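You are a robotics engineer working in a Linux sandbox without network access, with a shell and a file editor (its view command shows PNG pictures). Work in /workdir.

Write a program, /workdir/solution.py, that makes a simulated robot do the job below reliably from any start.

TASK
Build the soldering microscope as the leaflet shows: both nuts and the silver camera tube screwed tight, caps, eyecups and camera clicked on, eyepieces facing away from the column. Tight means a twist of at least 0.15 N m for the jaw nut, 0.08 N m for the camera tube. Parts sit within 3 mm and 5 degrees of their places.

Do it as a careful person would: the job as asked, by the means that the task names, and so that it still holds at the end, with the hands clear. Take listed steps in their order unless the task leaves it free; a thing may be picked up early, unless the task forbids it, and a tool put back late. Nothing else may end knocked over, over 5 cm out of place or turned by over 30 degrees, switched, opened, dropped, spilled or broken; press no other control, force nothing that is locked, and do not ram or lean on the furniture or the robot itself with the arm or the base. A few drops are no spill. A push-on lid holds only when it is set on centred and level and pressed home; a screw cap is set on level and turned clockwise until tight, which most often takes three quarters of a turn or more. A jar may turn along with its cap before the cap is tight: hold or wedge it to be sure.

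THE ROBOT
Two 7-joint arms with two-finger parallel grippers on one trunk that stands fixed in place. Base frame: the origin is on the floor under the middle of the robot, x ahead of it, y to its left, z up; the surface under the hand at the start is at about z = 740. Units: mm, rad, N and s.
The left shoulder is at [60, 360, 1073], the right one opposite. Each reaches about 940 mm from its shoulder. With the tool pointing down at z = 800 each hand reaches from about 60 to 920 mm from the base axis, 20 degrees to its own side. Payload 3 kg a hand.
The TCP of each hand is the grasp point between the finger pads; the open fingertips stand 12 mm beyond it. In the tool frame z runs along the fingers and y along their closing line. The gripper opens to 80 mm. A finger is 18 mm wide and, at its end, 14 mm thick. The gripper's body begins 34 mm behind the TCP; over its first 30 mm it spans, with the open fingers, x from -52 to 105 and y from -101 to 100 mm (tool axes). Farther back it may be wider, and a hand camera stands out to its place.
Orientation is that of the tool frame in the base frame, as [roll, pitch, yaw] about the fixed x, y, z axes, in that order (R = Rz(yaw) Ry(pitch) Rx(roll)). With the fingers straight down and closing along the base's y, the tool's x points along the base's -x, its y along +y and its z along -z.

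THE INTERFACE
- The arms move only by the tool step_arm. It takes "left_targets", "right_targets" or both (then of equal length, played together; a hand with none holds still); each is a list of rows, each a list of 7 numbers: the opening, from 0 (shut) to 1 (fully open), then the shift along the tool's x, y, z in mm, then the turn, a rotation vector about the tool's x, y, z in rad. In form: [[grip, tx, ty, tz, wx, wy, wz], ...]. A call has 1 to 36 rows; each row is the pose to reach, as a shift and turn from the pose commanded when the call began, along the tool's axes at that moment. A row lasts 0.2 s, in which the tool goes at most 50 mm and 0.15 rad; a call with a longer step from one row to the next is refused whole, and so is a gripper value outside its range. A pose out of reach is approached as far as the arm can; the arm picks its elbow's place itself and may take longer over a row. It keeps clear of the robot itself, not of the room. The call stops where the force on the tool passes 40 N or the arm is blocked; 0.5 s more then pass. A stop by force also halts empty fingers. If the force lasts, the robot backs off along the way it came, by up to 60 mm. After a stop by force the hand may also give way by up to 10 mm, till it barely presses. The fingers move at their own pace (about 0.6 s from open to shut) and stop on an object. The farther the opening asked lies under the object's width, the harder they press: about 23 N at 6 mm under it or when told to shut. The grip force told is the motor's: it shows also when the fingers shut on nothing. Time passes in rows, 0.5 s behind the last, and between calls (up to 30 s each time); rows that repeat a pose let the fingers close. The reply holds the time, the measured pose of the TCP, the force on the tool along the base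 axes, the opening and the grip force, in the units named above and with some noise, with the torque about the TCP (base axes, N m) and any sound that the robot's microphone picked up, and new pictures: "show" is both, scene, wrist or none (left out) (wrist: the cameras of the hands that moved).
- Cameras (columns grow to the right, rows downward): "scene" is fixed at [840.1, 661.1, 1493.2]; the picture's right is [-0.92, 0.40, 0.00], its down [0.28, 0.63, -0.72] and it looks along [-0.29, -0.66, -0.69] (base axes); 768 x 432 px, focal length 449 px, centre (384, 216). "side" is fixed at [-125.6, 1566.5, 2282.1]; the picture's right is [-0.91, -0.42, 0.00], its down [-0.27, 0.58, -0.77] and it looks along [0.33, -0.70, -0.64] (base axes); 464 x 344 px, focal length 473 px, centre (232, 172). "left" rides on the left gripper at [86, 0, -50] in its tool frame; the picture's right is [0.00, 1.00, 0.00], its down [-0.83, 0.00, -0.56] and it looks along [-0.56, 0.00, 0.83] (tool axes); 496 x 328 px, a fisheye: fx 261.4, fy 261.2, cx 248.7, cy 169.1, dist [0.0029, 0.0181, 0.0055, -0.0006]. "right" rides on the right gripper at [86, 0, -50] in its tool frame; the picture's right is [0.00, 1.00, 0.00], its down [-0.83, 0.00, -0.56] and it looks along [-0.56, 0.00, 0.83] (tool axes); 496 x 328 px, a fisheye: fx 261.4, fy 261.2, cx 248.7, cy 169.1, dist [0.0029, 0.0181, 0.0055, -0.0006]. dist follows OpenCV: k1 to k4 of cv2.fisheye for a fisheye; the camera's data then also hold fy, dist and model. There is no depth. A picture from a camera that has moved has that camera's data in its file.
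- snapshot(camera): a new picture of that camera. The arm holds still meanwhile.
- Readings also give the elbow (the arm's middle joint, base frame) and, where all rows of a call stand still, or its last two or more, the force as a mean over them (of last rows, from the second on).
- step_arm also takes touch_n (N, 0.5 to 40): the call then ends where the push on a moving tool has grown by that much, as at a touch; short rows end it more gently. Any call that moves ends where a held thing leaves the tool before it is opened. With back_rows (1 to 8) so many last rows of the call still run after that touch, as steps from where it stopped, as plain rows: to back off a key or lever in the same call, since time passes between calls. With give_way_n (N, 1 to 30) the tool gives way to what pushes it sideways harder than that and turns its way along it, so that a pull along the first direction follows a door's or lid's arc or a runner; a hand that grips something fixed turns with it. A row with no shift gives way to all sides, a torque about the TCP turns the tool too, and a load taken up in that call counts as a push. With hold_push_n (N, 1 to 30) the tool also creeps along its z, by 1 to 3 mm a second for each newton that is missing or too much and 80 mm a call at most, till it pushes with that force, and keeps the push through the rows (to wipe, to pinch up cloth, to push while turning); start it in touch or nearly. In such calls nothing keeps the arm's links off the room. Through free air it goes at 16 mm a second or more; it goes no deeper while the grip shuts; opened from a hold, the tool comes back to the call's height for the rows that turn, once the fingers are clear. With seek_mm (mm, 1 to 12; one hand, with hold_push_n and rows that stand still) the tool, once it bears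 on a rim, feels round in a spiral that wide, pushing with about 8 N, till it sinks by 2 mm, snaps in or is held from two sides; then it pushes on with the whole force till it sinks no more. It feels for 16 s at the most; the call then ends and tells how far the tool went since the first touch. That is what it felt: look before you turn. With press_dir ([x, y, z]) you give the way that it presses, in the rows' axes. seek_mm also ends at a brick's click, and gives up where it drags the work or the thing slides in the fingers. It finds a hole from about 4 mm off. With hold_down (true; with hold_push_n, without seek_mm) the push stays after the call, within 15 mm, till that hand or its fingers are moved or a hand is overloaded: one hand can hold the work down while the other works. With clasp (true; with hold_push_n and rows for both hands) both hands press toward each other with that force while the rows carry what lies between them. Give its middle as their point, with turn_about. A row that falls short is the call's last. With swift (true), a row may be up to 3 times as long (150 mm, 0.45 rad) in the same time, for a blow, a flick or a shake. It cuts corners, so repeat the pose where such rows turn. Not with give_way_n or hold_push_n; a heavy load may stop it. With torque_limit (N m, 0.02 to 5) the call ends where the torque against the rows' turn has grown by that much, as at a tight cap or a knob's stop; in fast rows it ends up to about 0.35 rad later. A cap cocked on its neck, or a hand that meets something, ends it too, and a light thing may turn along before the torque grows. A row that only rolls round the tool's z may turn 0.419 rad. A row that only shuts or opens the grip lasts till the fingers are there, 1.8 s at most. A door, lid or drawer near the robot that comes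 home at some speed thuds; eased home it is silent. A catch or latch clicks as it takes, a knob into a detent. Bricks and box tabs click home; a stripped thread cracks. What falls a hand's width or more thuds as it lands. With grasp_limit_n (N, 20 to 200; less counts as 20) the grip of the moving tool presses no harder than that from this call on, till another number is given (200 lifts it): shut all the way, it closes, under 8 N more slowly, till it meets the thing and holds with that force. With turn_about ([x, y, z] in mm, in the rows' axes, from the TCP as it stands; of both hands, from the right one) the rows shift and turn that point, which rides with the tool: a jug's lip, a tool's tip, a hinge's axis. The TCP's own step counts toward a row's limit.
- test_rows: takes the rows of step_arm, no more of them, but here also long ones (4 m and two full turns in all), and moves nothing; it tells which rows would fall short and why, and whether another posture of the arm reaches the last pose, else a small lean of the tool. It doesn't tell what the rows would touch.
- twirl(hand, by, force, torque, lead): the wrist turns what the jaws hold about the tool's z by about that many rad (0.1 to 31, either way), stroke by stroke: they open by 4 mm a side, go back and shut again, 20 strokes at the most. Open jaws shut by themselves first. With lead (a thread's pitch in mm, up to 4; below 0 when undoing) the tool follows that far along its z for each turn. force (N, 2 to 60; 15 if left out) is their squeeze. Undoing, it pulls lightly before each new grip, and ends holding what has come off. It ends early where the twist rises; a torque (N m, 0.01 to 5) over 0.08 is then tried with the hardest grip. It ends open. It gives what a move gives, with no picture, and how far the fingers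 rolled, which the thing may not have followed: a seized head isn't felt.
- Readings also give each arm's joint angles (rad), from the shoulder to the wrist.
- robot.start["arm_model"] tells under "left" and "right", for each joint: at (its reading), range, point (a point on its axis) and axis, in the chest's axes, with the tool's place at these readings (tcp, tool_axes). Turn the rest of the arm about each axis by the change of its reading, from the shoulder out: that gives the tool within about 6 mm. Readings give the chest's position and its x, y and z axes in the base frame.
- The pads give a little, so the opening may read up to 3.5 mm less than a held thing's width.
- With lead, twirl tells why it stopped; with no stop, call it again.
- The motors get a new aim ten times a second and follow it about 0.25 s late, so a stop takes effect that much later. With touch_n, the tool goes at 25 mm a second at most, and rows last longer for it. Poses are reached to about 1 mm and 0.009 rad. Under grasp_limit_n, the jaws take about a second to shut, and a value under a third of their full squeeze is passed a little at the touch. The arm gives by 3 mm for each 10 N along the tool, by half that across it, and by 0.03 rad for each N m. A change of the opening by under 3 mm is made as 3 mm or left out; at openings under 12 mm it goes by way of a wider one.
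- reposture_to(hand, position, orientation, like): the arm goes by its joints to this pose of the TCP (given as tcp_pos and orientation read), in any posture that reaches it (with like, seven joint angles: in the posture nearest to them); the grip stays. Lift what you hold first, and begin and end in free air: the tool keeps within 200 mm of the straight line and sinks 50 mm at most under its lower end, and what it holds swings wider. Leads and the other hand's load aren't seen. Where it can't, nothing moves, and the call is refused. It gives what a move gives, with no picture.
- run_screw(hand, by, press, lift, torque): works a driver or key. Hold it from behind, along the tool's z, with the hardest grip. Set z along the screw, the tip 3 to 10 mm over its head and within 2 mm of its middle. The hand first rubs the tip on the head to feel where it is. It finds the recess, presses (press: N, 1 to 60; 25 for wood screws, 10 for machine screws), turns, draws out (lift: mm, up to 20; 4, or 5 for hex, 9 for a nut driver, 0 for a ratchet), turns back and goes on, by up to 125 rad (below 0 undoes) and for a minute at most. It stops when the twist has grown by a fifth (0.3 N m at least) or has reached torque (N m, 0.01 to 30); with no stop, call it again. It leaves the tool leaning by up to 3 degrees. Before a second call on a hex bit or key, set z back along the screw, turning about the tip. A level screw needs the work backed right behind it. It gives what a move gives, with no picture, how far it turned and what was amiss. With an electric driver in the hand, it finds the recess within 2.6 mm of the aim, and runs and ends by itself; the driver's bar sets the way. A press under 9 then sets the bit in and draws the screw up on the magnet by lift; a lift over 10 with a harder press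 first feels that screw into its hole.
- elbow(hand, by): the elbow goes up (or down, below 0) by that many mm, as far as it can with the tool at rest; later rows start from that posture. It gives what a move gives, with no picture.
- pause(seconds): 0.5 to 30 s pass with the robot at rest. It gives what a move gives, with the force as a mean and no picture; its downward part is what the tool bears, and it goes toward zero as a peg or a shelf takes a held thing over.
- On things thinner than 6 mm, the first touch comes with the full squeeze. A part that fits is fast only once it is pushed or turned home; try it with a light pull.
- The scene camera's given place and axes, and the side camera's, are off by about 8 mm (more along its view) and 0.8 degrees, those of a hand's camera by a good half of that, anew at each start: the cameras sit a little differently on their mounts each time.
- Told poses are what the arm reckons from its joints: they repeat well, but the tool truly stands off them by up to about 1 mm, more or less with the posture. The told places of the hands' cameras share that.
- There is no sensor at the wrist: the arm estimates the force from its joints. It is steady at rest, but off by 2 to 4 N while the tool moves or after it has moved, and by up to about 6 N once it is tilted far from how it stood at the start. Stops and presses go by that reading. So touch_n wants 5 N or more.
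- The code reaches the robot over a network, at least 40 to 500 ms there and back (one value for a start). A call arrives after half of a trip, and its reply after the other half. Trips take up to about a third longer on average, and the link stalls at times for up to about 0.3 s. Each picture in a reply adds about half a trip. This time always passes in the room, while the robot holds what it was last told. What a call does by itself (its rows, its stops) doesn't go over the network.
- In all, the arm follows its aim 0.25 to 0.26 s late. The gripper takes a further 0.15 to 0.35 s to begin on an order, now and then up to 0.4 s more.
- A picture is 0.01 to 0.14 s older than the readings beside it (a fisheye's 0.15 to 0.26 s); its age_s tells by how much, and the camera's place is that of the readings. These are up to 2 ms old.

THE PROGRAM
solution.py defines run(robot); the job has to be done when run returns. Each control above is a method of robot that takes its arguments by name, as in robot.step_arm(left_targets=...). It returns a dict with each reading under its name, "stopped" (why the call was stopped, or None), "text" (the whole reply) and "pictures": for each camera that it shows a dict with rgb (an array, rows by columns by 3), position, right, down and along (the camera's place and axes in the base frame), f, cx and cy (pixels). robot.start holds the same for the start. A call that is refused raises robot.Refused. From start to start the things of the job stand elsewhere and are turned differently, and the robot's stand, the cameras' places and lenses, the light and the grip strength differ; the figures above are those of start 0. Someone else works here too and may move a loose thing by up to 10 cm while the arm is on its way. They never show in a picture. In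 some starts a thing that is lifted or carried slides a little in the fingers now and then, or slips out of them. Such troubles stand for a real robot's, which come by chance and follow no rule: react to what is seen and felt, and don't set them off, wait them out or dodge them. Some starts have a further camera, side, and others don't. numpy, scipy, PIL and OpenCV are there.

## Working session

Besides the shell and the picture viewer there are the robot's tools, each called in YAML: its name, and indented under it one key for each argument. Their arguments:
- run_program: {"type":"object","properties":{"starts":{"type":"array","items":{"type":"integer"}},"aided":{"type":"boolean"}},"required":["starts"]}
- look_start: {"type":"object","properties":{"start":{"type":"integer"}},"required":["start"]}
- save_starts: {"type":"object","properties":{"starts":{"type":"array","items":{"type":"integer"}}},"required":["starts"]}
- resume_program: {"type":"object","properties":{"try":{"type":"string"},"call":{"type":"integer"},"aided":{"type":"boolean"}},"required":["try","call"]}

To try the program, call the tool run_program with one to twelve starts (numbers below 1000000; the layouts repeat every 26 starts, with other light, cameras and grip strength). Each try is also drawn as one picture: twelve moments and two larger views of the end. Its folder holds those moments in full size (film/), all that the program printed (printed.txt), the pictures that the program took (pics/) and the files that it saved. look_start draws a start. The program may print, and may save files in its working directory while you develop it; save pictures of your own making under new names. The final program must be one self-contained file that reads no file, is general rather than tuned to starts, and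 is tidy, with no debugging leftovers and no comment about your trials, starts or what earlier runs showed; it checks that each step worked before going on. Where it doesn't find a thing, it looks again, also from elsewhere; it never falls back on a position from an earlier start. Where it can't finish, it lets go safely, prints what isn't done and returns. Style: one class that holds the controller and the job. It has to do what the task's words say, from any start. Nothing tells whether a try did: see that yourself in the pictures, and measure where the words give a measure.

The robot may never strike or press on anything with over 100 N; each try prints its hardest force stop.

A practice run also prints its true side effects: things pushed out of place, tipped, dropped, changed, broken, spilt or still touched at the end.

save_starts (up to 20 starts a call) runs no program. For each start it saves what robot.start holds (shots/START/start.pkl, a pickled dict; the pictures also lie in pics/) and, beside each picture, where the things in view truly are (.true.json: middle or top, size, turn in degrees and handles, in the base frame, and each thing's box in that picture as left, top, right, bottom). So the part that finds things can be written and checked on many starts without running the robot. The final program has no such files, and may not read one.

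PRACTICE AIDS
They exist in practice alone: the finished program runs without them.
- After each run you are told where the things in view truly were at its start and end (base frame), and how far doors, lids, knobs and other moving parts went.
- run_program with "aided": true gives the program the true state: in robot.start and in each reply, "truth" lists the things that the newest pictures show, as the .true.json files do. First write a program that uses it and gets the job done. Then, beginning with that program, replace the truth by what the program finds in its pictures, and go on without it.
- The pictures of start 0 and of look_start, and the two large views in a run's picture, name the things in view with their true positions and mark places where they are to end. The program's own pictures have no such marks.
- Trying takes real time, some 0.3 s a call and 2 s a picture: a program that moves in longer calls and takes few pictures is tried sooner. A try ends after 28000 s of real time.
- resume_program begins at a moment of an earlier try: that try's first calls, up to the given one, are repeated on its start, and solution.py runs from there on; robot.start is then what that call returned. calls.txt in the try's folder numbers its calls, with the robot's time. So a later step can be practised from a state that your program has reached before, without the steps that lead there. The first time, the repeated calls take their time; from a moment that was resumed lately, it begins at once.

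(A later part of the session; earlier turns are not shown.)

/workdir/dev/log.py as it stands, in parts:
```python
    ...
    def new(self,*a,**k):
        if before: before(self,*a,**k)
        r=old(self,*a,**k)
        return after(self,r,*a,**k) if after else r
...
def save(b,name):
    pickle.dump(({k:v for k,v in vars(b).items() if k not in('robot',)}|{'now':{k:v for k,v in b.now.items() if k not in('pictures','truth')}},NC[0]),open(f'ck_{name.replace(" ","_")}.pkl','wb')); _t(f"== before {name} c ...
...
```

```bash
cd /workdir && cat dev/j1_core.py dev/j3_plan.py
```

```text
# ---------------------------------------------------------------- the controller and the job

class MicroscopeBuilder:
    """Drives the two arms and builds the microscope. A step that goes wrong raises RuntimeError."""

    def __init__(self, robot):
        self.robot = robot
        self.now, self.sounds = dict(robot.start), []
        self.arms, self.aim, self.opening, self.mount = {}, {}, {}, {}
        for hand in HANDS:
            arm = read_arm(robot.start["arm_model"][hand], robot.start["chest position"])
            arm.pedestal = solid("unknown", 90, 600, 1170, pose(*arm.point[0][:2]))
            arm.side = np.sign(arm.point[0][1])
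            self.arms[hand] = arm
            self.aim[hand] = self.tool(hand)
            self.opening[hand] = FULLY_OPEN
            self.mount[hand] = inverse(self.tool(hand)) @ camera_pose(robot.start["pictures"][hand])
        self.held, self.stance = dict.fromkeys(HANDS), dict.fromkeys(HANDS)
        self.things, self.built, self.hints, self.lost = [], {}, {kind: [] for kind in KIT}, set()
        self.room, self.bounds = UNSEEN_ROOM, None
        self.chance = np.random.default_rng(0)

    # ------------------------------------------------------------ readings and plain moves

    def call(self, control, **options):
        try:
            reply = getattr(self.robot, control)(**options)
        except self.robot.Refused as refusal:
            raise RuntimeError(f"{control} was refused: {refusal}") from refusal
        self.now.update(reply)
        self.sounds += [line for line in reply["text"].splitlines() if line.startswith("heard")]
        return reply

    def tool(self, hand):
        return pose(*self.now[hand + "_tcp_pos"], *self.now[hand + "_orientation"][::-1])

    def joints(self, hand):
        return np.array(self.now[hand + "_joint angles"], float)

    def glide(self, hand, goal=None, opening=None, step=40.0, rest=0, **options):
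        """Sets the fingers, then moves the tool straight by so many mm, or degrees, a row at most. Tells
        whether it got there.

        Only a move that feels its way may stop short.
        """
        goal = self.aim[hand] if goal is None else goal
        wait = opening is not None
        if wait:
            self.opening[hand] = float(np.clip(opening, 0, FULLY_OPEN))
        while True:
            way = to_twist(inverse(self.aim[hand]) @ goal)
            turn = min(0.41 if abs(way[:5]).max() < 1e-6 else 0.12, step / 60)
            count = max(1, int(np.ceil(max(np.linalg.norm(way[:3]) / step, np.linalg.norm(way[3:]) / turn))))
            shares = np.minimum(np.arange(1 - wait, count + rest + 1) / count, 1)
            rows = [[self.opening[hand] / FULLY_OPEN, *(way * share).tolist()] for share in shares[:36]]
            reply = self.call("step_arm", **{hand + "_targets": rows}, **options)
            self.aim[hand] = rigid(self.aim[hand] @ from_twist(rows[-1][1:]))
            too_far = "out of reach" in reply["text"]
            short = reply["stopped"] or too_far
            if short or "hold_push_n" in options:
                self.aim[hand] = self.tool(hand)
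            if "left the tool" in reply["text"]:
                self.check_hold(hand)
            elif too_far or short and not options.keys() & {"touch_n", "hold_push_n"}:
                raise RuntimeError(f"the {hand} hand stopped short: {reply['stopped'] or 'out of reach'}")
            elif short or len(shares) <= 36:
                return not short
            wait = False

    def look(self, hand, goal=None):
        """Moves there and takes a picture with that hand's camera."""
        self.glide(hand, goal, rest=2, show="wrist")
        picture = self.now["pictures"].get(hand) or self.call("snapshot", camera=hand)["pictures"][hand]
        tool = self.tool(hand)
        view = make_view(picture, tool @ self.mount[hand], hand,
                         placed(hand_solids(self.now[hand + "_grip_width"]), tool))
        view.tool = tool
        return view

    # ------------------------------------------------------------ moves through the room

    def scene(self, *without):
        """The solids of the room and of all things that are not in a hand."""
        skip = [*without, *self.held.values()]
        return join(self.room, *[solids_of(t) for t in self.things if not any(t is s for s in skip)])

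    def obstacles(self, hand, *without):
        """The scene and the other arm."""
        other = other_hand(hand)
        centres, load = arm_balls(self.arms[other], self.joints(other))[0][0], self.held[other]
        return join(self.scene(*without), self.arms[other].pedestal,
                    placed(join(WRIST, hand_solids(self.now[other + "_grip_width"])), self.tool(other)),
                    placed(SHAPES[load.kind], self.tool(other) @ load.in_hand) if load else join(),
                    *[solid("unknown", 0.9 * r, -r, r, pose(*c)) for c, r in zip(centres, BALL_RADII)])

    def unseen(self):
        """The space in which the parts that are missing may stand."""
        return join(*[layer(tops(ready_shape(kind)).max() + 25 * (kind in self.lost))
                      for kind in GRIPS if self.missing(kind)])

    def riding_points(self, hand):
        """Points on the hand and on what it holds, in the tool frame."""
        points = list(hand_points(self.now[hand + "_grip_width"]))
        if self.held[hand]:
            points.append(apply(self.held[hand].in_hand, surface_points(SHAPES[self.held[hand].kind], 14)))
        return np.vstack(points)

    def posture(self, hand, T, scene, near=None, pull=0.03):
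        """The cost and the joint angles of the best posture at a tool pose."""
        arm = self.arms[hand]
        Q = arm_postures(arm, T)
        if not len(Q):
            return np.inf, None
        near = self.joints(hand) if near is None else near
        costs = posture_costs(arm, Q) + pull * ((Q - near) ** 2).sum(1)
        best = np.argsort(costs)[:60]
        gaps = link_clearance(arm, Q[best], scene)[0]
        costs = np.where(gaps > 5, costs[best] + (np.maximum(55 - gaps, 0) / 30) ** 2, np.inf)
        return costs.min(), Q[best[costs.argmin()]]

    def lifted_postures(self, hand, q, scene):
        """Postures like this one, with the tool higher up and drawn in."""
        arm = self.arms[hand]
        T, found = arm_links(arm, q)[2][0], []
        inward = np.r_[unit(arm.point[0][:2] - T[:2, 3]), 0]
        for height in (900, 990, 1080, 1170, 1260):
            for draw in (0, 50, 120) if height > T[2, 3] + 30 else ():
                cost, lifted = self.posture(hand, shifted(T, inward * draw + UP * (height - T[2, 3])), scene, q, 1.0)
                if cost < 5:
                    found.append(lifted)
                    break
        return found

    def stray_postures(self, hand, start, goal, scene, count):
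        """Postures somewhere between two others, with the tool at chance places over the bench."""
        arm, found = self.arms[hand], []
        for share in self.chance.random(count):
            near = start + share * (goal - start)
            T = pose(yaw=self.chance.normal(0, 0.4)) @ arm_links(arm, near)[2][0]
            T[:3, 3] = self.chance.uniform((250, -400, 950), (700, 400, 1330))
            cost, q = self.posture(hand, T, scene, near, 0.3)
            if cost < 6:
                found.append(q)
        return found

    def nearby_postures(self, hand, q, scene, count):
        """Postures like this one, with the tool at chance places round about."""
        T = arm_links(self.arms[hand], q)[2][0]
        shifts = np.c_[self.chance.normal(0, 70, (count, 2)), self.chance.uniform(0, 150, count)]
        found = [self.posture(hand, shifted(T, shift), scene, q, 1.0) for shift in shifts]
        return [near for cost, near in found if cost < 6]

    def route(self, hand, goal):
        """Postures by which the arm gets to the goal posture, clear of everything.

        Where a leg begins or ends close to something, the gap has to grow with the way from there.
        """
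        def gaps(Q):
            links, tools = link_clearance(arm, Q, known)
            return np.array([np.minimum(links, carried_clearance(points, tools, join(known, arm.pedestal))),
                             carried_clearance(points, tools, unseen)]), tools[:, :3, 3]

        def clear(a, b):
            along, path = gaps(np.linspace(a, b, 3 + int(abs(b - a).max() / 0.05)))
            wanted = [along[:, [end]] - 3 + np.outer((0.25, 0.7), np.linalg.norm(path - path[end], axis=1))
                      for end in (0, -1)]
            return (along >= np.minimum(np.minimum(*wanted), 28)).all()

        arm, points, start = self.arms[hand], self.riding_points(hand), self.joints(hand)
        known, unseen = self.obstacles(hand), self.unseen()
        scene = join(known, unseen)
        if clear(start, goal):
            return [goal]
        nodes, tried = [start, goal], {(0, 1): False}
        more = self.lifted_postures(hand, start, scene) + self.lifted_postures(hand, goal, scene)
        for _ in range(6):
            nodes += [q for q in more if gaps(q)[0].min() > 18]
            lengths = np.linalg.norm(np.array(nodes)[:, None] - nodes, axis=2) + 0.3
            while True:
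                for (i, j), is_clear in tried.items():
                    if not is_clear:
                        lengths[i, j] = lengths[j, i] = 0
                way = shortest_way(lengths)
                untried = [leg for leg in map(tuple, map(sorted, zip(way, way[1:]))) if leg not in tried]
                if not untried:
                    break
                tried[untried[0]] = clear(*[nodes[k] for k in untried[0]])
            if way:
                return [nodes[k] for k in way[1:]]
            more = (self.stray_postures(hand, start, goal, scene, 16)
                    + self.nearby_postures(hand, start, scene, 8) + self.nearby_postures(hand, goal, scene, 8))
        raise RuntimeError(f"no clear way for the {hand} arm")

    def swing(self, hand, q, T, splits=3):
        """Moves an arm by its joints. With a load a long move may be refused, and is then halved."""
        angles = Rotation.from_matrix(T[:3, :3]).as_euler("xyz")
        try:
            reply = self.call("reposture_to", hand=hand, position=T[:3, 3].tolist(),
                              orientation=angles.tolist(), like=q.tolist())
        except RuntimeError:
            if not splits:
                return self.glide(hand, T)
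            middle = (self.joints(hand) + q) / 2
            self.swing(hand, middle, arm_links(self.arms[hand], middle)[2][0], splits - 1)
            return self.swing(hand, q, T, splits - 1)
        self.aim[hand] = self.tool(hand) if reply["stopped"] else T
        if reply["stopped"]:
            raise RuntimeError(f"the {hand} arm was stopped: {reply['stopped']}")

    def travel(self, hand, T, q=None):
        """Takes the tool to a pose in free air, round whatever is in the way."""
        arm = self.arms[hand]
        if q is None:
            cost, q = self.posture(hand, T, self.obstacles(hand))
            if cost == np.inf:
                raise RuntimeError(f"the {hand} arm cannot reach there")
        for via in self.route(hand, q):
            self.stance[hand] = None
            for leg in straight_legs(arm, self.joints(hand), via):
                self.swing(hand, leg, T if leg is q else arm_links(arm, leg)[2][0])

    def park(self, hand):
        T = parking_pose(self.arms[hand])
        if np.linalg.norm(self.tool(hand)[:3, 3] - T[:3, 3]) > 20:
            self.travel(hand, T)

    def make_way(self, hand):
        """Parks the other hand, unless it has hold of something."""
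        other = other_hand(hand)
        if not (self.held[other] or self.stance[other] and self.opening[other] < self.stance[other].grip.width):
            self.park(other)

    def reach_for(self, stance):
        """Takes a hand to where its straight way to a grasp begins."""
        hand = stance.hand
        self.make_way(hand)
        self.travel(hand, stance.high, stance.q)
        self.stance[hand] = stance
        if not self.held[hand]:
            self.opening[hand] = opening_for(stance.grip)

    def back_off(self, hand):
        """Draws a hand back along that straight way."""
        stance = self.stance[hand]
        way = unit(stance.way)
        left = (stance.high[:3, 3] - self.aim[hand][:3, 3]) @ way
        if left > 20:
            self.glide(hand, shifted(self.aim[hand], 15 * way), step=5)
        if left > 3:
            self.glide(hand, shifted(self.aim[hand], (stance.high[:3, 3] - self.aim[hand][:3, 3]) @ way * way))

    def draw_back(self, hand):
        """The same with the fingers opened first."""
        self.glide(hand, opening=opening_for(self.stance[hand].grip))
        self.back_off(hand)

    # ------------------------------------------------------------ choosing a grasp

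    def stances(self, hand, grip, poses, way, scene, shape=join()):
        """The cheapest of the part's poses for a hand with that grip, which comes and goes by a way.

        The part's shape is given where it may itself be in the way of the open hand.
        """
        body, fingers = hand_points(opening_for(grip))
        best = SimpleNamespace(cost=np.inf)
        for T in poses:
            tool = T @ grip.T
            lowest = min(apply(tool, body)[:, 2].min(), apply(tool, fingers)[:, 2].min())
            if tool[2, 2] > 0.3 or lowest < TABLE_Z or not len(arm_postures(self.arms[hand], tool, 0.1)):
                continue
            path = np.array([shifted(tool, way * share) for share in (0, 0.07, 0.2, 0.45, 0.7, 1)])
            scene_now = join(scene, self.arms[hand].pedestal, placed(shape, T))
            body_gap = carried_clearance(body, path, scene_now).min()
            finger_gap = carried_clearance(fingers, path[:4], scene_now).min()
            cost = (max(22 - body_gap, 0) ** 2 / 150 + max(5 - finger_gap, 0) ** 2 / 15
                    + 0.75 * angle_between(way, -tool[:3, 2]) ** 2)
            if body_gap < 2.5 or finger_gap < 0.5 or cost > best.cost:
                continue
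            low_cost, low = self.posture(hand, tool, scene, pull=0.02)
            if cost + low_cost < best.cost:
                high_cost, high = self.posture(hand, path[-1], scene, low, 1.0)
                cost += max(low_cost, (low_cost + high_cost) / 2)
                if cost < best.cost:
                    best = SimpleNamespace(cost=cost, hand=hand, grip=grip, T=T, way=way, high=path[-1], q=high)
        return best

    def plan(self, things, goals, way, away=(), most=MOST_AWKWARD, enough=0.0, pinches=()):
        """The cheapest choice of a thing, a hand and a grip to take it to one of the goal poses, or
        one that is cheap enough, if there is one with some other things out of the way."""
        best = SimpleNamespace(cost=most, thing=None)
        for slant, thing in product((None, SLANTED_LIFT), things):
            scene = self.scene(thing, *away)
            lift = slant if slant is not None else HOVER * UP if thing.lift is None else thing.lift
            if slant is not None and (best.thing or thing.lift is not None or not lifts_clear(thing, lift, scene)):
                continue
            shape = SHAPES[thing.kind] if thing.down else join()
            for grip in sorted(pinches or grips_for(thing), key=lambda grip: grip.cost + grip.tilt ** 2):
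                starts = grasp_poses(thing, grip.skew)
                for hand in HANDS if max(grip.cost + 0.4, enough) < best.cost else ():
                    take = self.stances(hand, grip, starts, lift, scene, shape)
                    if grip.cost + take.cost < best.cost:
                        put = self.stances(hand, grip, goals, way, scene, shape)
                        cost = grip.cost + take.cost + put.cost
                        if cost < best.cost:
                            best = SimpleNamespace(cost=cost, thing=thing, take=take, put=put, meeting=None)
        return best if best.thing else None

    def meeting(self, take, put, turn):
        """Stances in free air, each from its own side, in which a part passes from hand to hand."""
        scene, found = self.scene(), []
        places = self.chance.uniform((380, -130, 950), (620, 130, 1250), (600, 3))
        for place, spin in zip(places, Rotation.random(len(places), self.chance).as_matrix()):
            poses = frame(spin.T, place), frame(spin.T, place) @ turn
            ways = [-MEETING_WAY * (T @ stance.grip.T)[:3, 2] for T, stance in zip(poses, (take, put))]
            if all(unit(way)[1] * self.arms[stance.hand].side > 0.45 for way, stance in zip(ways, (take, put))):
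                found.append([self.stances(stance.hand, stance.grip, [T], way, scene)
                              for T, way, stance in zip(poses, ways, (take, put))])
        return min((pair for pair in found if pair[0].cost + pair[1].cost < 4),
                   key=lambda pair: pair[0].cost + pair[1].cost, default=None)

    def plan_hand_over(self, thing, goals, away=()):
        """A plan in which one hand takes a part and the other puts it at one of the goal poses."""
        def options(grips, poses):
            found = [self.stances(hand, grip, poses, HOVER * UP, scene, SHAPES[thing.kind])
                     for grip, hand in product(grips, HANDS) if not grip.skew]
            return [stance for stance in found if stance.cost < MOST_AWKWARD]

        scene = self.scene(thing, *away)
        takes = options(grips_for(thing), grasp_poses(thing))
        pairs = product(takes, options(grips_for(thing), goals) if takes else [])
        for take, put in sorted(pairs, key=lambda pair: sum(stance.cost + stance.grip.cost for stance in pair)):
            for turn in symmetries(thing.kind)[::1 if KIT[thing.kind].turns else 6] if take.hand != put.hand else ():
                if hands_clear(take.grip, put.grip, turn) and hands_clear(put.grip, take.grip, inverse(turn)):
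                    meeting = self.meeting(take, put, turn)
                    if meeting:
                        return SimpleNamespace(cost=take.cost + put.cost, thing=thing, take=take, put=put,
                                               meeting=meeting)

    def roomy_places(self, thing):
        """The places on the bench where a hand has most room, also once the microscope stands."""
        grid = bench_grid((self.bounds[0] + 45, 760, -400, 400), 15).reshape(-1, 3)
        scene = join(self.scene(thing)[1:], *microscope(self.built["base"].T))
        room = np.minimum(distances(scene, grid + 5 * UP) + 65,
                          distances(scene[tops(scene) > TABLE_Z + 36], grid + 36 * UP)).clip(0, 140)
        far = np.linalg.norm(grid - thing.T[:3, 3], axis=1)
        room -= 0.1 * abs(grid[:, 0] - 560) + 0.03 * far + 100 * (far < 100)
        for _ in range(5):
            place = grid[room.argmax()]
            room[np.linalg.norm(grid - place, axis=1) < 70] = -1e3
            yield place

    def rests(self, thing, down):
        """For each roomy place the part as it might lie there, in each turn for which there is room."""
        way, scene = lie(thing.kind, down), self.scene(thing)[1:]
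        for place in self.roomy_places(thing):
            rests = [SimpleNamespace(kind=thing.kind, T=pose(*place, yaw) @ way.rest, lift=None, down=down)
                     for yaw in (np.arange(0, 2 * PI / way.turns, PI / 4) if way.turns else [0])]
            yield [there for there in rests if distances(scene, surface_points(solids_of(there), 15)).min() > 20]

    def upright_rests(self, thing):
        """The same for the part upright. The head and the board can only go back on their racks."""
        if thing.kind not in ("head", "board"):
            return self.rests(thing, FOOT if KIT[thing.kind].rack else None)
        return [[SimpleNamespace(kind=thing.kind, T=rack.T @ KIT[thing.kind].rest, lift=None, down=None)]
                for rack in self.racks(thing.kind) if thing.down]

    def plan_aside(self, thing, away=(), goals=None, way=None, pinches=()):
        """A plan that stands a part at a roomy place, from where it can go on to the goals.

        Where one hand cannot turn a fallen part so far, it is passed to the other.
        """
        upright = []
        for rests in self.upright_rests(thing):
            poses = [T for there in rests if goals is None or self.plan([there], goals, way, [thing], enough=5)
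                     for T in grasp_poses(there)]
            plan = poses and thing.down != TOP and self.plan(
                [thing], [each for T in poses for each in landings(thing, T)], HOVER * UP, away,
                MOST_AWKWARD + 3, pinches=pinches)
            if plan:
                return plan
            upright += poses
        return self.plan_hand_over(thing, upright, away) if thing.down and upright else None

    def plan_shift(self, thing, away, pinches):
        """A plan that takes a fallen part as it lies to a roomy place, in a chance turn."""
        for rests in filter(None, self.rests(thing, thing.down)):
            plan = self.plan([thing], grasp_poses(self.chance.choice(rests)), HOVER * UP, away,
                             MOST_AWKWARD + 3, pinches=pinches)
            if plan:
                return plan

    def pinches(self, thing, away):
        """Some chance ways to hold a part that a hand can get to."""
        def within_reach(grip):
            body, fingers = (apply(T @ grip.T, points) for points in hand_points(opening_for(grip)))
            return distances(scene, fingers).min() > 0.5 and distances(scene, body).min() > 2.5 and any(
                self.stances(hand, grip, [T], HOVER * UP, scene, SHAPES[thing.kind]).cost < MOST_AWKWARD
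                for hand in HANDS)

        T, scene = grasp_poses(thing)[0], self.scene(thing, *away)
        return list(islice(filter(within_reach, chance_pinches(thing, self.chance)), 25))

    def loose(self, kind=None):
        return [thing for thing in self.things
                if thing.kind in GRIPS and thing.support is None and kind in (None, thing.kind)]

    def set_aside(self, thing, goals=None, way=None, keep=()):
        """Moves a part to a roomy place, or else the neighbour that is in the way of it. If the
        usual grips do not serve, any other is tried."""
        def gap(other):
            return distances(solids_of(other), surface_points(solids_of(thing), 20)).min()

        def plan_without(away, usual):
            pinches = [] if usual else self.pinches(thing, away)
            may_stand = pinches or usual and thing.down in (None, FOOT)
            plan = may_stand and self.plan_aside(thing, away, goals, way, pinches)
            return plan or thing.down and (pinches or usual) and self.plan_shift(thing, away, pinches)

        keep = [thing, *keep]
        neighbours = sorted((other for other in self.loose() if other.kind not in ("head", "board")
                             and gap(other) < 150 and not any(other is kept for kept in keep)),
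                            key=lambda other: (other.kind == "column", gap(other)))
        for usual in (True, False):
            plan = plan_without([], usual)
            if plan:
                return self.carry(plan)
            for count, neighbour in enumerate(neighbours, 1):
                away = neighbours[:count]
                if usual and goals and self.plan([thing], goals, way, away) or plan_without(away, usual):
                    return self.set_aside(neighbour, keep=keep)
        raise RuntimeError(f"no hand can get at the {thing.kind}")

    def cost_by_then(self, thing, step):
        """How awkward a loose part will be to take at its step, if the microscope is near it by then."""
        before = STEPS[:STEPS.index(step)]
        grown = join(*microscope(self.built["base"].T)[:len(before) + 1])
        if KIT[thing.kind].rack or distances(grown, thing.T[:3, 3]) > 220:
            return 0.0
        gone = [other for earlier in before for other in self.loose(earlier.kind)]
        scene, cost = join(self.scene(thing, *gone), grown), np.inf
        for grip, hand in product(GRIPS[thing.kind], HANDS):
            if cost > 3:
                stance = self.stances(hand, grip, grasp_poses(thing, grip.skew), HOVER * UP, scene)
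                cost = min(cost, grip.cost + stance.cost)
        return cost

    def make_room(self):
        """Sets aside the parts that will be hard to take once the microscope has grown."""
        for step in STEPS:
            self.account_for_parts()
            for thing in self.loose(step.kind):
                cost = self.cost_by_then(thing, step)
                plan = cost > 3 and self.plan_aside(thing)
                if plan and plan.cost < cost - 1:
                    self.carry(plan)
```

```bash
cd /workdir && sed -n 55,70p dev/c5_parts.py; sed -n 315,330p dev/c5_parts.py; python - <<'E'
from PIL import Image
import glob
d='runs/054_start195/pics/'
import os
fs=[f for f in sorted(glob.glob(d+'*.png')) if int(os.path.basename(f).split('_')[0]) in (770,774,775,776,830,831)]
print(fs)
fs=fs[:6]
W=Image.new('RGB',(496*3,328*2))
for k,f in enumerate(fs): W.paste(Image.open(f),(496*(k%3),328*(k//3)))
W.save('m195.png')
E
```

```text
        solid("metal", 13.4, 0, 34.1), solid("hollow", 9.25, -0.2, 0),
        solid("black", 8.8, 34.1, 34.3), solid("black", 4.3, 40.7, 40.9),
        *[solid("black", 8.45 - 0.68 * k, 34.3 + k, 35.3 + k, drawn=False) for k in range(6)]),
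    "camera": join(
        solid("black", 16, 0, 8.2, bore=9.3, drawn=False), solid("red", 21.85, 8.2, 35.3),
        solid("black", 15.9, 37.3, 37.5)),
    "eyepiece": join(
        solid("metal", 11.2, 0, 19.2), solid("black", 14.55, 19.2, 40),
        solid("black", 11.85, 40, 46.8), solid("glass", 8.8, 46.8, 47)),
    "cup": join(
        solid("black", 15.9, 0, 10, bore=12.6), solid("black", 17.9, 10, 13.9, bore=12.6),
        solid("black", 17.9, 13.9, 16.7, bore=17.8)),
    "leaflet": join(solid("white", (2, 420), 0, 297, pose(1, pitch=29 * DEG)),
                    solid("unknown", (300, 400), 0, 12, pose(160), drawn=False)),
}



def layer(height):
    """The space over the bench up to a height."""
    return keep_out(200, 1700, -1500, 1500, TABLE_Z + height)


UNSEEN_ROOM = join(BENCH, layer(245), placed(keep_out(-1500, 1500, -640, -540, 1300), pose(z=TABLE_Z)))

# The walls and the other work on the bench, from the bench's near right corner.
SURROUNDINGS = join(keep_out(-1000, 2000, -110, -5, 1300), keep_out(705, 800, -100, 2000, 1300),
                    keep_out(330, 700, 1085, 2000, 400))
[]
```

View /workdir/m195.png

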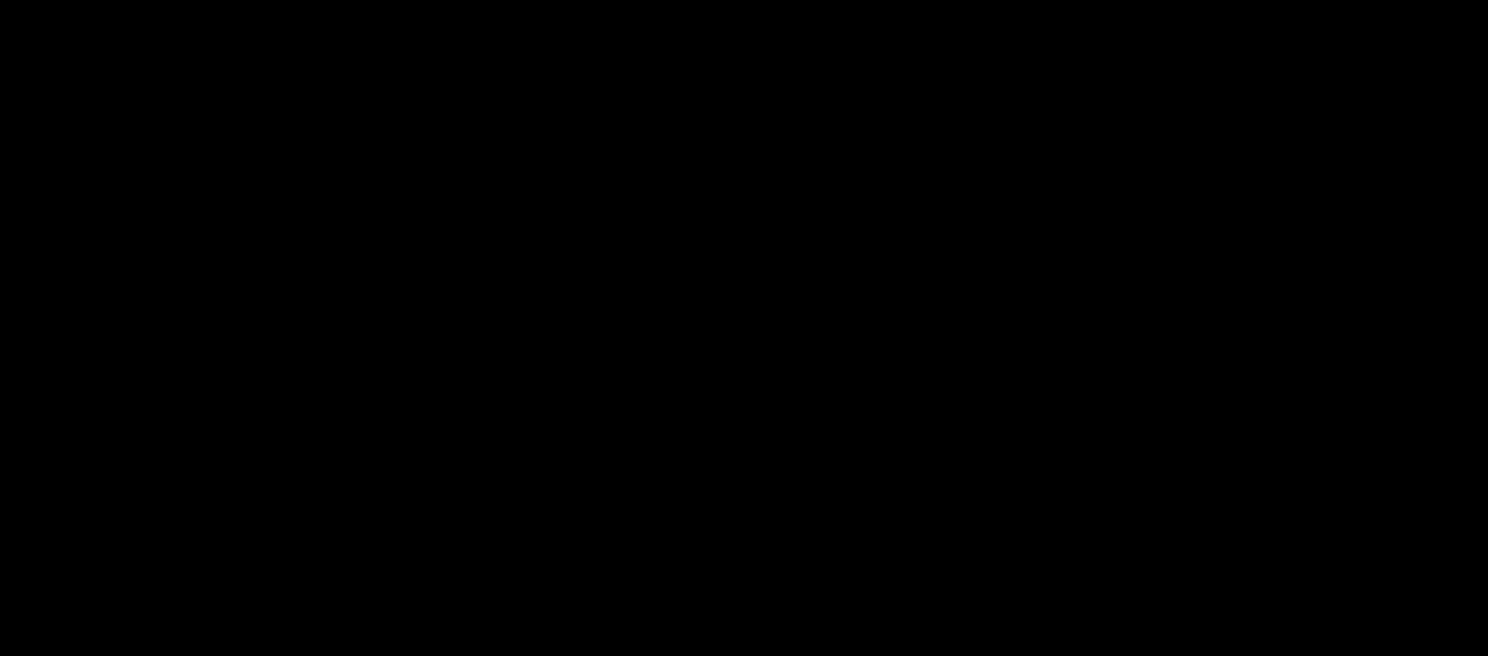

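```bash
cd /workdir && ls runs/054_start195/pics | grep png | tr '\n' ' '; python - <<'E'
from PIL import Image
import glob,os
d='runs/054_start195/pics/'
fs=[f for f in sorted(glob.glob(d+'*.png')) if int(os.path.basename(f).split('_')[0]) in (911,913,915,917,956,958)]
W=Image.new('RGB',(496*3,328*2))
for k,f in enumerate(fs[:6]): W.paste(Image.open(f),(496*(k%3),328*(k//3)))
W.save('m195b.png')
E
```

```text
000_left.png 000_right.png 000_scene.png 000_side.png 004_left.png 006_left.png 009_left.png 012_left.png 014_left.png 017_left.png 020_left.png 022_left.png 026_right.png 029_right.png 031_right.png 034_right.png 037_right.png 039_right.png 042_right.png 044_right.png 047_right.png 049_right.png 052_right.png 055_right.png 060_left.png 063_left.png 065_left.png 068_left.png 070_left.png 072_left.png 075_left.png 080_right.png 081_right.png 087_right.png 097_right.png 1000_left.png 1002_left.png 1005_right.png 1007_right.png 1009_right.png 1011_right.png 1014_right.png 1016_right.png 1018_right.png 1020_right.png 1023_right.png 1028_right.png 1032_left.png 1034_left.png 1036_left.png 1038_left.png 1040_left.png 1042_left.png 1044_left.png 1046_left.png 1049_right.png 1051_right.png 1053_right.png 1055_right.png 1057_right.png 1059_right.png 1061_right.png 1063_right.png 112_left.png 113_left.png 118_left.png 122_left.png 123_left.png 124_left.png 127_left.png 135_left.png 136_left.png 137_left.png 142_left.png 143_left.png 148_left.png 150_left.png 151_left.png 153_left.png 156_left.png 163_left.png 165_left.png 166_left.png 169_left.png 170_left.png 176_left.png 178_left.png 179_left.png 180_left.png 183_left.png 191_left.png 192_left.png 193_left.png 196_left.png 197_left.png 203_left.png 205_left.png 206_left.png 207_left.png 210_left.png 218_left.png 219_left.png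 220_left.png 225_left.png 226_left.png 231_left.png 234_left.png 235_left.png 236_left.png 240_left.png 247_left.png 248_left.png 249_left.png 252_left.png 253_left.png 255_left.png 344_left.png 345_left.png 350_left.png 352_left.png 354_left.png 355_left.png 358_left.png 365_left.png 366_left.png 367_left.png 370_left.png 371_left.png 372_left.png 461_left.png 462_left.png 468_left.png 470_left.png 471_left.png 472_left.png 475_left.png 484_left.png 485_left.png 486_left.png 490_left.png 491_left.png 497_left.png 500_left.png 501_left.png 502_left.png 505_left.png 514_left.png 515_left.png 516_left.png 519_left.png 520_left.png 526_left.png 529_left.png 530_left.png 531_left.png 534_left.png 543_left.png 544_left.png 545_left.png 552_right.png 553_right.png 558_right.png 561_right.png 562_right.png 563_right.png 566_right.png 577_right.png 578_right.png 583_right.png 589_right.png 591_right.png 594_right.png 596_right.png 598_right.png 600_right.png 603_right.png 605_right.png 609_right.png 610_right.png 615_right.png 619_right.png 620_right.png 621_right.png 624_right.png 633_right.png 634_right.png 635_right.png 639_right.png 640_right.png 646_right.png 649_right.png 650_right.png 651_right.png 654_right.png 661_right.png 662_right.png 663_right.png 667_right.png 668_right.png 673_right.png 676_right.png 677_right.png 678_right.png 682_right.png 689_right.png 690_right.png 691_right.png 695_right.png 696_right.png 701_right.png 704_right.png 705_right.png 706_right.png 709_right.png 716_right.png 717_right.png 718_right.png 725_left.png 730_right.png 731_right.png 732_right.png 786_right.png 787_right.png 788_right.png 796_right.png 797_right.png 802_right.png 804_right.png 805_right.png 806_right.png 809_right.png 822_left.png 823_left.png 828_left.png 832_left.png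 833_left.png 834_left.png 843_right.png 845_right.png 848_right.png 851_right.png 854_left.png 856_left.png 858_left.png 860_left.png 862_left.png 864_left.png 866_left.png 868_left.png 871_right.png 873_right.png 875_right.png 877_right.png 880_right.png 882_right.png 884_right.png 887_right.png 890_right.png 894_left.png 896_left.png 898_left.png 900_left.png 902_left.png 904_left.png 906_left.png 908_left.png 911_right.png 913_right.png 915_right.png 917_right.png 920_right.png 922_right.png 924_right.png 926_right.png 930_right.png 935_right.png 939_left.png 941_left.png 943_left.png 945_left.png 947_left.png 949_left.png 951_left.png 953_left.png 956_right.png 958_right.png 960_right.png 962_right.png 965_right.png 967_right.png 969_right.png 971_right.png 974_right.png 979_right.png 984_right.png 988_left.png 990_left.png 992_left.png 994_left.png 996_left.png 998_left.png 
```

View /workdir/m195b.png

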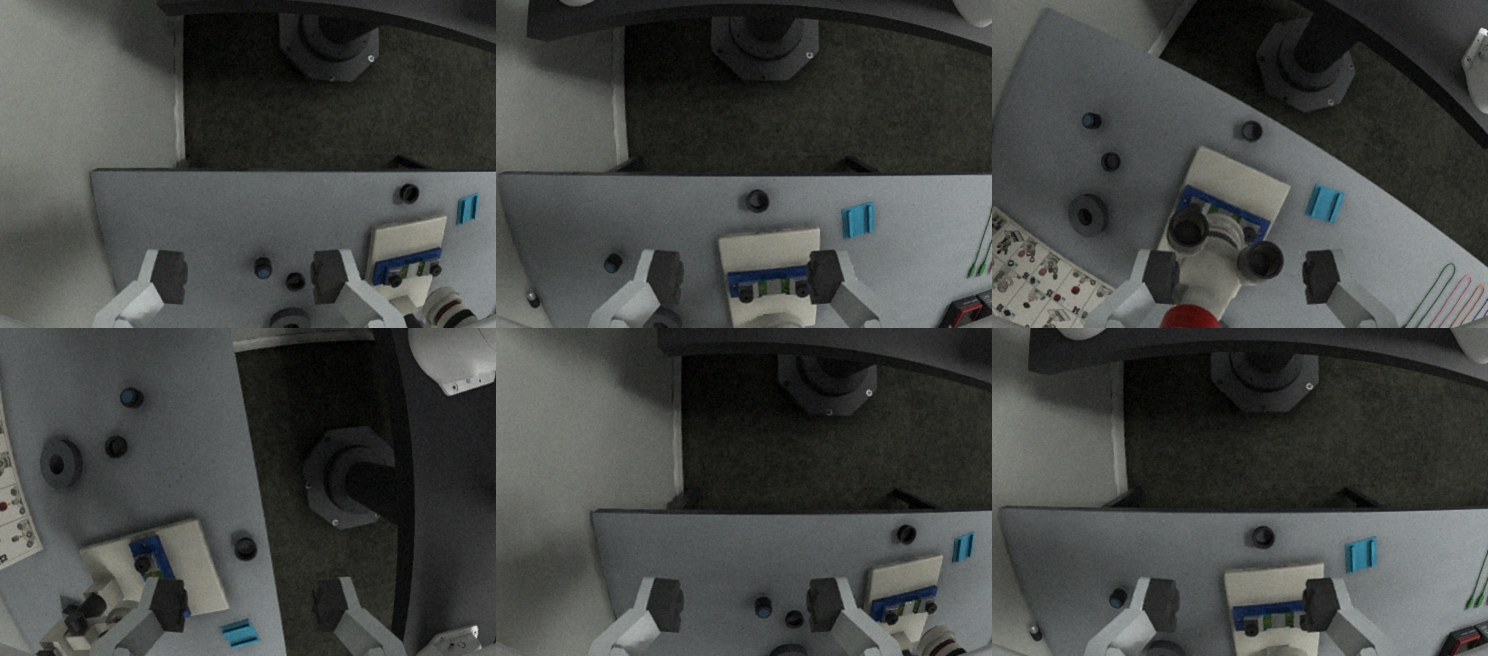

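```bash
cd /workdir && python - <<'E'
import glob,re,numpy as np
for f in sorted(glob.glob('runs/0[3-5]*_start*/trace.txt')):
    L=open(f).read().splitlines()
    for i,l in enumerate(L):
        m=re.match(r'\* slid (\w+) \[(.*)\]',l)
        if m:
            v=np.array(m[2].split(),float)
            if np.hypot(v[0],v[1])>6 or abs(v[2])>10:
                # context: calls since pick
                j=i
                while j>0 and not L[j].startswith('* pick'): j-=1
                n=sum(x.startswith('  #') for x in L[j:i])
                k=i+1; tr=[]
                while k<len(L) and not L[k].startswith(('* pick','== ')):
                    if L[k].startswith('* ') : tr.append(L[k][2:50])
                    k+=1
                print(f[5:18],m[1],v,'calls',n,tr[:4])
E
grep -n "^GRIPS" -A32 dev/c5_parts.py; grep -n "SQUEEZE\b" dev/c0_head.py dev/c4_hand.py
```

```text
032_start54/t cup [1.3 8.7 0.6] calls 8 ["SEARCH ['cup'] [390. -85.]", 'DROP cap 0', 'DROP jaw 1']
032_start59/t cup [  7.4  -4.3 -10.6] calls 8 ["SEARCH ['cup'] [545. -33.]", 'DROP cap 0']
033_start106/ cup [ 4.7 25.5  1.1] calls 17 ['slid cup [ 1.4 29.8  7.7]', 'slid cup [ 1.  21.6 12.9]', 'slid cup [ 4.5 26.1  8.4]', 'inserted True [  0.18   0.61 -23.78   0.08   0. ']
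033_start106/ cup [ 1.4 29.8  7.7] calls 18 ['slid cup [ 1.  21.6 12.9]', 'slid cup [ 4.5 26.1  8.4]', 'inserted True [  0.18   0.61 -23.78   0.08   0. ', 'TROUBLE it has not stayed in its place']
033_start106/ cup [ 1.  21.6 12.9] calls 19 ['slid cup [ 4.5 26.1  8.4]', 'inserted True [  0.18   0.61 -23.78   0.08   0. ', 'TROUBLE it has not stayed in its place', "SEARCH ['cup'] [480. -26.]"]
033_start106/ cup [ 4.5 26.1  8.4] calls 20 ['inserted True [  0.18   0.61 -23.78   0.08   0. ', 'TROUBLE it has not stayed in its place', "SEARCH ['cup'] [480. -26.]", "SEARCH ['cup'] [477. -86.]"]
033_start111/ eyepiece [ 3.8 20.  -2.7] calls 20 ['inserted True [ -3.45   0.5  -14.98   0.03  -2.7', 'off first eyepiece [-0.15  0.05  0.31 -0.28 -0.3']
033_start122/ cap [ 4.9  4.5 11.1] calls 8 ['slid cap [ -2.9  -6.  -10. ]', 'inserted True [-1.36 -1.07  0.26  0.03 -0.21  0.', 'off cap [-1.4  -1.14  0.07  0.18 -0.1  -0.49]']
033_start122/ cap [ -2.9  -6.  -10. ] calls 14 ['inserted True [-1.36 -1.07  0.26  0.03 -0.21  0.', 'off cap [-1.4  -1.14  0.07  0.18 -0.1  -0.49]']
033_start122/ cup [ 2.4 30.4  4.8] calls 18 ['slid cup [ 5.9 25.8  6.6]', 'slid cup [11.7 22.7  2.6]', 'slid cup [11.2 22.8  1.8]', 'inserted True [  0.94   0.35 -26.15   0.25  -0.2']
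033_start122/ cup [ 5.9 25.8  6.6] calls 19 ['slid cup [11.7 22.7  2.6]', 'slid cup [11.2 22.8  1.8]', 'inserted True [  0.94   0.35 -26.15   0.25  -0.2', 'TROUBLE it has not stayed in its place']
033_start122/ cup [11.7 22.7  2.6] calls 20 ['slid cup [11.2 22.8  1.8]', 'inserted True [  0.94   0.35 -26.15   0.25  -0.2', 'TROUBLE it has not stayed in its place', "SEARCH ['cup'] [620. 111.]"]
033_start122/ cup [11.2 22.8  1.8] calls 21 ['inserted True [  0.94   0.35 -26.15   0.25  -0.2', 'TROUBLE it has not stayed in its place', "SEARCH ['cup'] [620. 111.]", "SEARCH ['cup'] [543. 221.]"]
034_start106/ cup [ 7.  -4.  16.3] calls 8 ['slid cup [ 3.1 -5.2 -5.2]', 'ASIDE cup [ 438. -184.]', 'slid cup [ 0.8 -2.  -2.8]']
034_start106/ cup [ 3.1 -5.2 -5.2] calls 10 ['ASIDE cup [ 438. -184.]', 'slid cup [ 0.8 -2.  -2.8]']
035_start113/ cap [-6.6 20.1 30.3] calls 15 ['TROUBLE the left hand stopped short: out of reac', 'ASIDE cap [587. 344.]', 'slid cap [ 10.2  -1.3 -16.3]', 'slid cap [-6.3 -7.8  0.9]']
035_start113/ cap [ 10.2  -1.3 -16.3] calls 20 ['slid cap [-6.3 -7.8  0.9]', 'slid cap [ 10.3  -7.  -13.2]']
035_start113/ cap [-6.3 -7.8  0.9] calls 21 ['slid cap [ 10.3  -7.  -13.2]']
035_start113/ cap [ 10.3  -7.  -13.2] calls 22 []
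035_start113/ cap [-5.6 19.1 31.4] calls 14 ['TROUBLE the left hand stopped short: out of reac', 'ASIDE cap [586. 343.]', 'slid cap [ 7.4  4.7 11. ]', 'slid cap [ 5.6 20.  12. ]']
035_start113/ cap [ 7.4  4.7 11. ] calls 19 ['slid cap [ 5.6 20.  12. ]', 'slid cap [ 9.  24.3 10.5]', 'slid cap [ 8.4 20.7 12.7]']
035_start113/ cap [ 5.6 20.  12. ] calls 20 ['slid cap [ 9.  24.3 10.5]', 'slid cap [ 8.4 20.7 12.7]']
035_start113/ cap [ 9.  24.3 10.5] calls 21 ['slid cap [ 8.4 20.7 12.7]']
035_start113/ cap [ 8.4 20.7 12.7] calls 22 []
035_start113/ tube [-10.    6.5 -15.6] calls 17 ['slid tube [ 8.2 -9.2 15. ]', 'slid tube [-10.1   6.7 -15.2]', 'slid tube [ 8.  -9.  15.4]', 'inserted True [ 0.    0.43  2.76  0.11 -0.22 -0.']
035_start113/ tube [ 8.2 -9.2 15. ] calls 18 ['slid tube [-10.1   6.7 -15.2]', 'slid tube [ 8.  -9.  15.4]', 'inserted True [ 0.    0.43  2.76  0.11 -0.22 -0.', 'off tube [-0.15  0.19  0.6   0.08 -0.35 -0.  ]']
035_start113/ tube [-10.1   6.7 -15.2] calls 19 ['slid tube [ 8.  -9.  15.4]', 'inserted True [ 0.    0.43  2.76  0.11 -0.22 -0.', 'off tube [-0.15  0.19  0.6   0.08 -0.35 -0.  ]', 'screw left 0.0 -1.4 1.4 3.0']
035_start113/ tube [ 8.  -9.  15.4] calls 20 ['inserted True [ 0.    0.43  2.76  0.11 -0.22 -0.', 'off tube [-0.15  0.19  0.6   0.08 -0.35 -0.  ]', 'screw left 0.0 -1.4 1.4 3.0', 'stroke 2.8 True -0.04']
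035_start114/ cup [ 5.6 -6.2  9.5] calls 15 ['slid cup [ -7.5   5.2 -13.4]', 'inserted True [ 0.89 -0.44 -1.28  0.3  -0.16 -0.']
035_start114/ cup [ -7.5   5.2 -13.4] calls 16 ['inserted True [ 0.89 -0.44 -1.28  0.3  -0.16 -0.']
035_start114/ cup [ 5.8 -6.3  9.1] calls 9 ['slid cup [-6.3  4.6 -8.1]', 'slid cup [-1.2  1.  -0.6]', 'inserted True [ 0.75 -1.66 -0.52 -0.25  0.07 -0.', 'head error 0.0']
035_start114/ cup [-6.3  4.6 -8.1] calls 15 ['slid cup [-1.2  1.  -0.6]', 'inserted True [ 0.75 -1.66 -0.52 -0.25  0.07 -0.', 'head error 0.0']
037_start0/tr cup [ 6.3 -0.8 -3.7] calls 25 ["SEARCH ['cup'] [ 509. -355.]"]
040_start126/ cap [ 8.  -1.   0.3] calls 8 ['slid cap [-7.1  0.3  1.8]', 'inserted True [-1.25  0.16  1.74  0.2   0.4  -0.']
040_start126/ cap [-7.1  0.3  1.8] calls 14 ['inserted True [-1.25  0.16  1.74  0.2   0.4  -0.']
041_start141/ column [ 9.  -8.6 -0.5] calls 14 ['inserted False [ 0.04 -0.24 13.98 -0.17 -0.12  0', 'inserted False [-0.37  0.57 14.46  0.23  0.05  0', 'inserted False [-0.07 -1.29 14.74 -0.1   0.1   0', 'inserted False [ 0.48  0.08 14.36  0.02 -0.03  0']
041_start141/ column [ -2.5  -1.1 -13.4] calls 26 ['inserted False [ 44.93   1.65  51.55  -0.16 -13.', 'slid column [-2.5  2.3  2.1]', 'slid column [ 5.4 -2.6 -3.2]', 'inserted False [ 9.02  1.16 48.3   0.17 -2.22 -0']
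042_start152/ cap [ 6.5 -3.   3.3] calls 8 ['TROUBLE DROP cap [ 438 -107  823]', 'TROUBLE dropped', "SEARCH ['cap'] [336. -45.]", "SEARCH ['cap'] [407. -91.]"]
049_start179/ sleeve [-6.1 11.7 -0.3] calls 9 ['ASIDE sleeve [566. 380.]']
049_start206/ column [-1.1  6.7  0.2] calls 13 ['inserted True [ 1.63  0.65 11.11  0.22 -0.33  0.', 'off column [ 0.01  0.86 -0.86  0.2  -0.09 -0.07]']
049_start206/ cap [-3.7  5.3  5.4] calls 16 ['inserted True [-0.54  0.56  1.83  0.1   0.42  0.']
052_start178/ camera [ 1.  15.9 -0.5] calls 9 ['inserted True [ 1.3  -0.33  0.14  0.12 -0.22  0.']
054_start191/ lens [-0.5  6.2 -1.1] calls 15 ['inserted True [ 0.2   0.42  0.12  0.1  -0.16  0.']
054_start191/ tube [-15.   10.3 -19.8] calls 18 ['inserted True [ 0.12  0.32  3.32 -0.01  0.06 -0.', 'hold head left 29.6 70 0.7', 'stroke right 0 2.8 0.19', 'stroke right 0 2.8 -0.04']
054_start195/ arm [ 3.1 15.  -1.2] calls 8 ['slid arm [ 0.3  0.2 -3.1]', 'inserted True [-0.08  0.08  1.69  0.17  0.11  0.']
054_start195/ eyepiece [ 0.1 14.3  0.3] calls 9 ['TROUBLE the eyepiece is not in the fingers', "SEARCH ['eyepiece'] [519. -77.]", "SEARCH ['eyepiece'] [875. -59.]", "SEARCH ['eyepiece'] [ 777. -630.]"]
054_start197/ cup [0.8 6.7 0.4] calls 10 ['inserted True [ 1.59 -0.65  0.31 -0.01 -0.3   0.', 'head error -1.9']
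151:GRIPS = {
152-    "holder": (both_ways(51.7, 0, 1.5, 22) + both_ways(41.9, 0, 13, 31, cost=0.3)
153-               + both_ways(51.7, 0, 1.5, 46, cost=0.6)),
154-    "board": grips(33.9, 0, -4.2),
155-    "jaw": or_askew(both_ways(33.9, 0, 2.8)),
156-    "nut": grips(23.6, 0, 1.8),
157-    "column": (grips(20, 183, 0, tilts=(0, 15, -15, -30)) + grips(20, 183, 0, tilts=(23, 30), cost=0.5)
158-               + grips(20, 183, 0, tilts=(38, 45, 60), cost=2.0)),
159-    "sleeve": grips(36.2, 58, 0, tilts=(0, 30, 45, 70, 80, 90)),
160-    "arm": (both_ways(40.2, 53, 0) + both_ways(31.8, 0, 1.5, -67, tilts=(0, 15, -15), cost=0.5)
161-            + both_ways(40.2, 0, 45.5, yaw=PI / 2, cost=1.0)),
162-    "cap": or_askew(grips(27.6, 0, 1.8)),
163-    "ring": grips(59.1, 0, 27.3),
164-    "lens": grips(51.7, 0, 19.8),
165-    "head": both_ways(54, 85, 0, 8),
166-    "tube": (grips(26.8, 27, 0, tilts=(0, 15, -15, 30, -30))
167-             + grips(26.8, 21, 0, 3.5, tilts=(45, 60, 75, 90, 105, 120))
168-             + grips(26.8, 21, 0, -3.5, tilts=(-45, -60, -75, -90)) + end_to_end(40.9)
169-             + grips(26.8, 24, 0, 11, tilts=(60,), cost=2.0) + grips(26.8, 11, 0, 11, tilts=(120,), cost=2.0)),
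170-    "camera": grips(43.7, 27, 0),
171-    "eyepiece": grips(29.1, 34, 0),
172-    "cup": grips(35.9, 0, 3.0) + grips(35.9, 20, 0, tilts=(52,)),
173-}
174-
175-
176-# Ways to hold the head by an eye tube or by its waist, under the space of a hand that turns the tube.
177-HEAD_HOLDS = [make_grip(at @ pose(yaw=yaw) @ TOOL_DOWN @ pose(pitch=side * tilt * DEG), width, side * tilt * DEG)
178-              for at, width, tilts in [*[(tube @ pose(z=-8), 29.6, (50, 60, 70)) for tube in EYE_TUBES],
179-                                       (pose(z=44), 57.3, (60, 75, 90))]
180-              for yaw, tilt, side in product(np.arange(24) * PI / 12, tilts, SIDES)]
181-TURNING_HAND = join(solid("unknown", 38, 15, 48), solid("unknown", 50, 48, 61), solid("unknown", 112, 61, 260))
182-
183-
```

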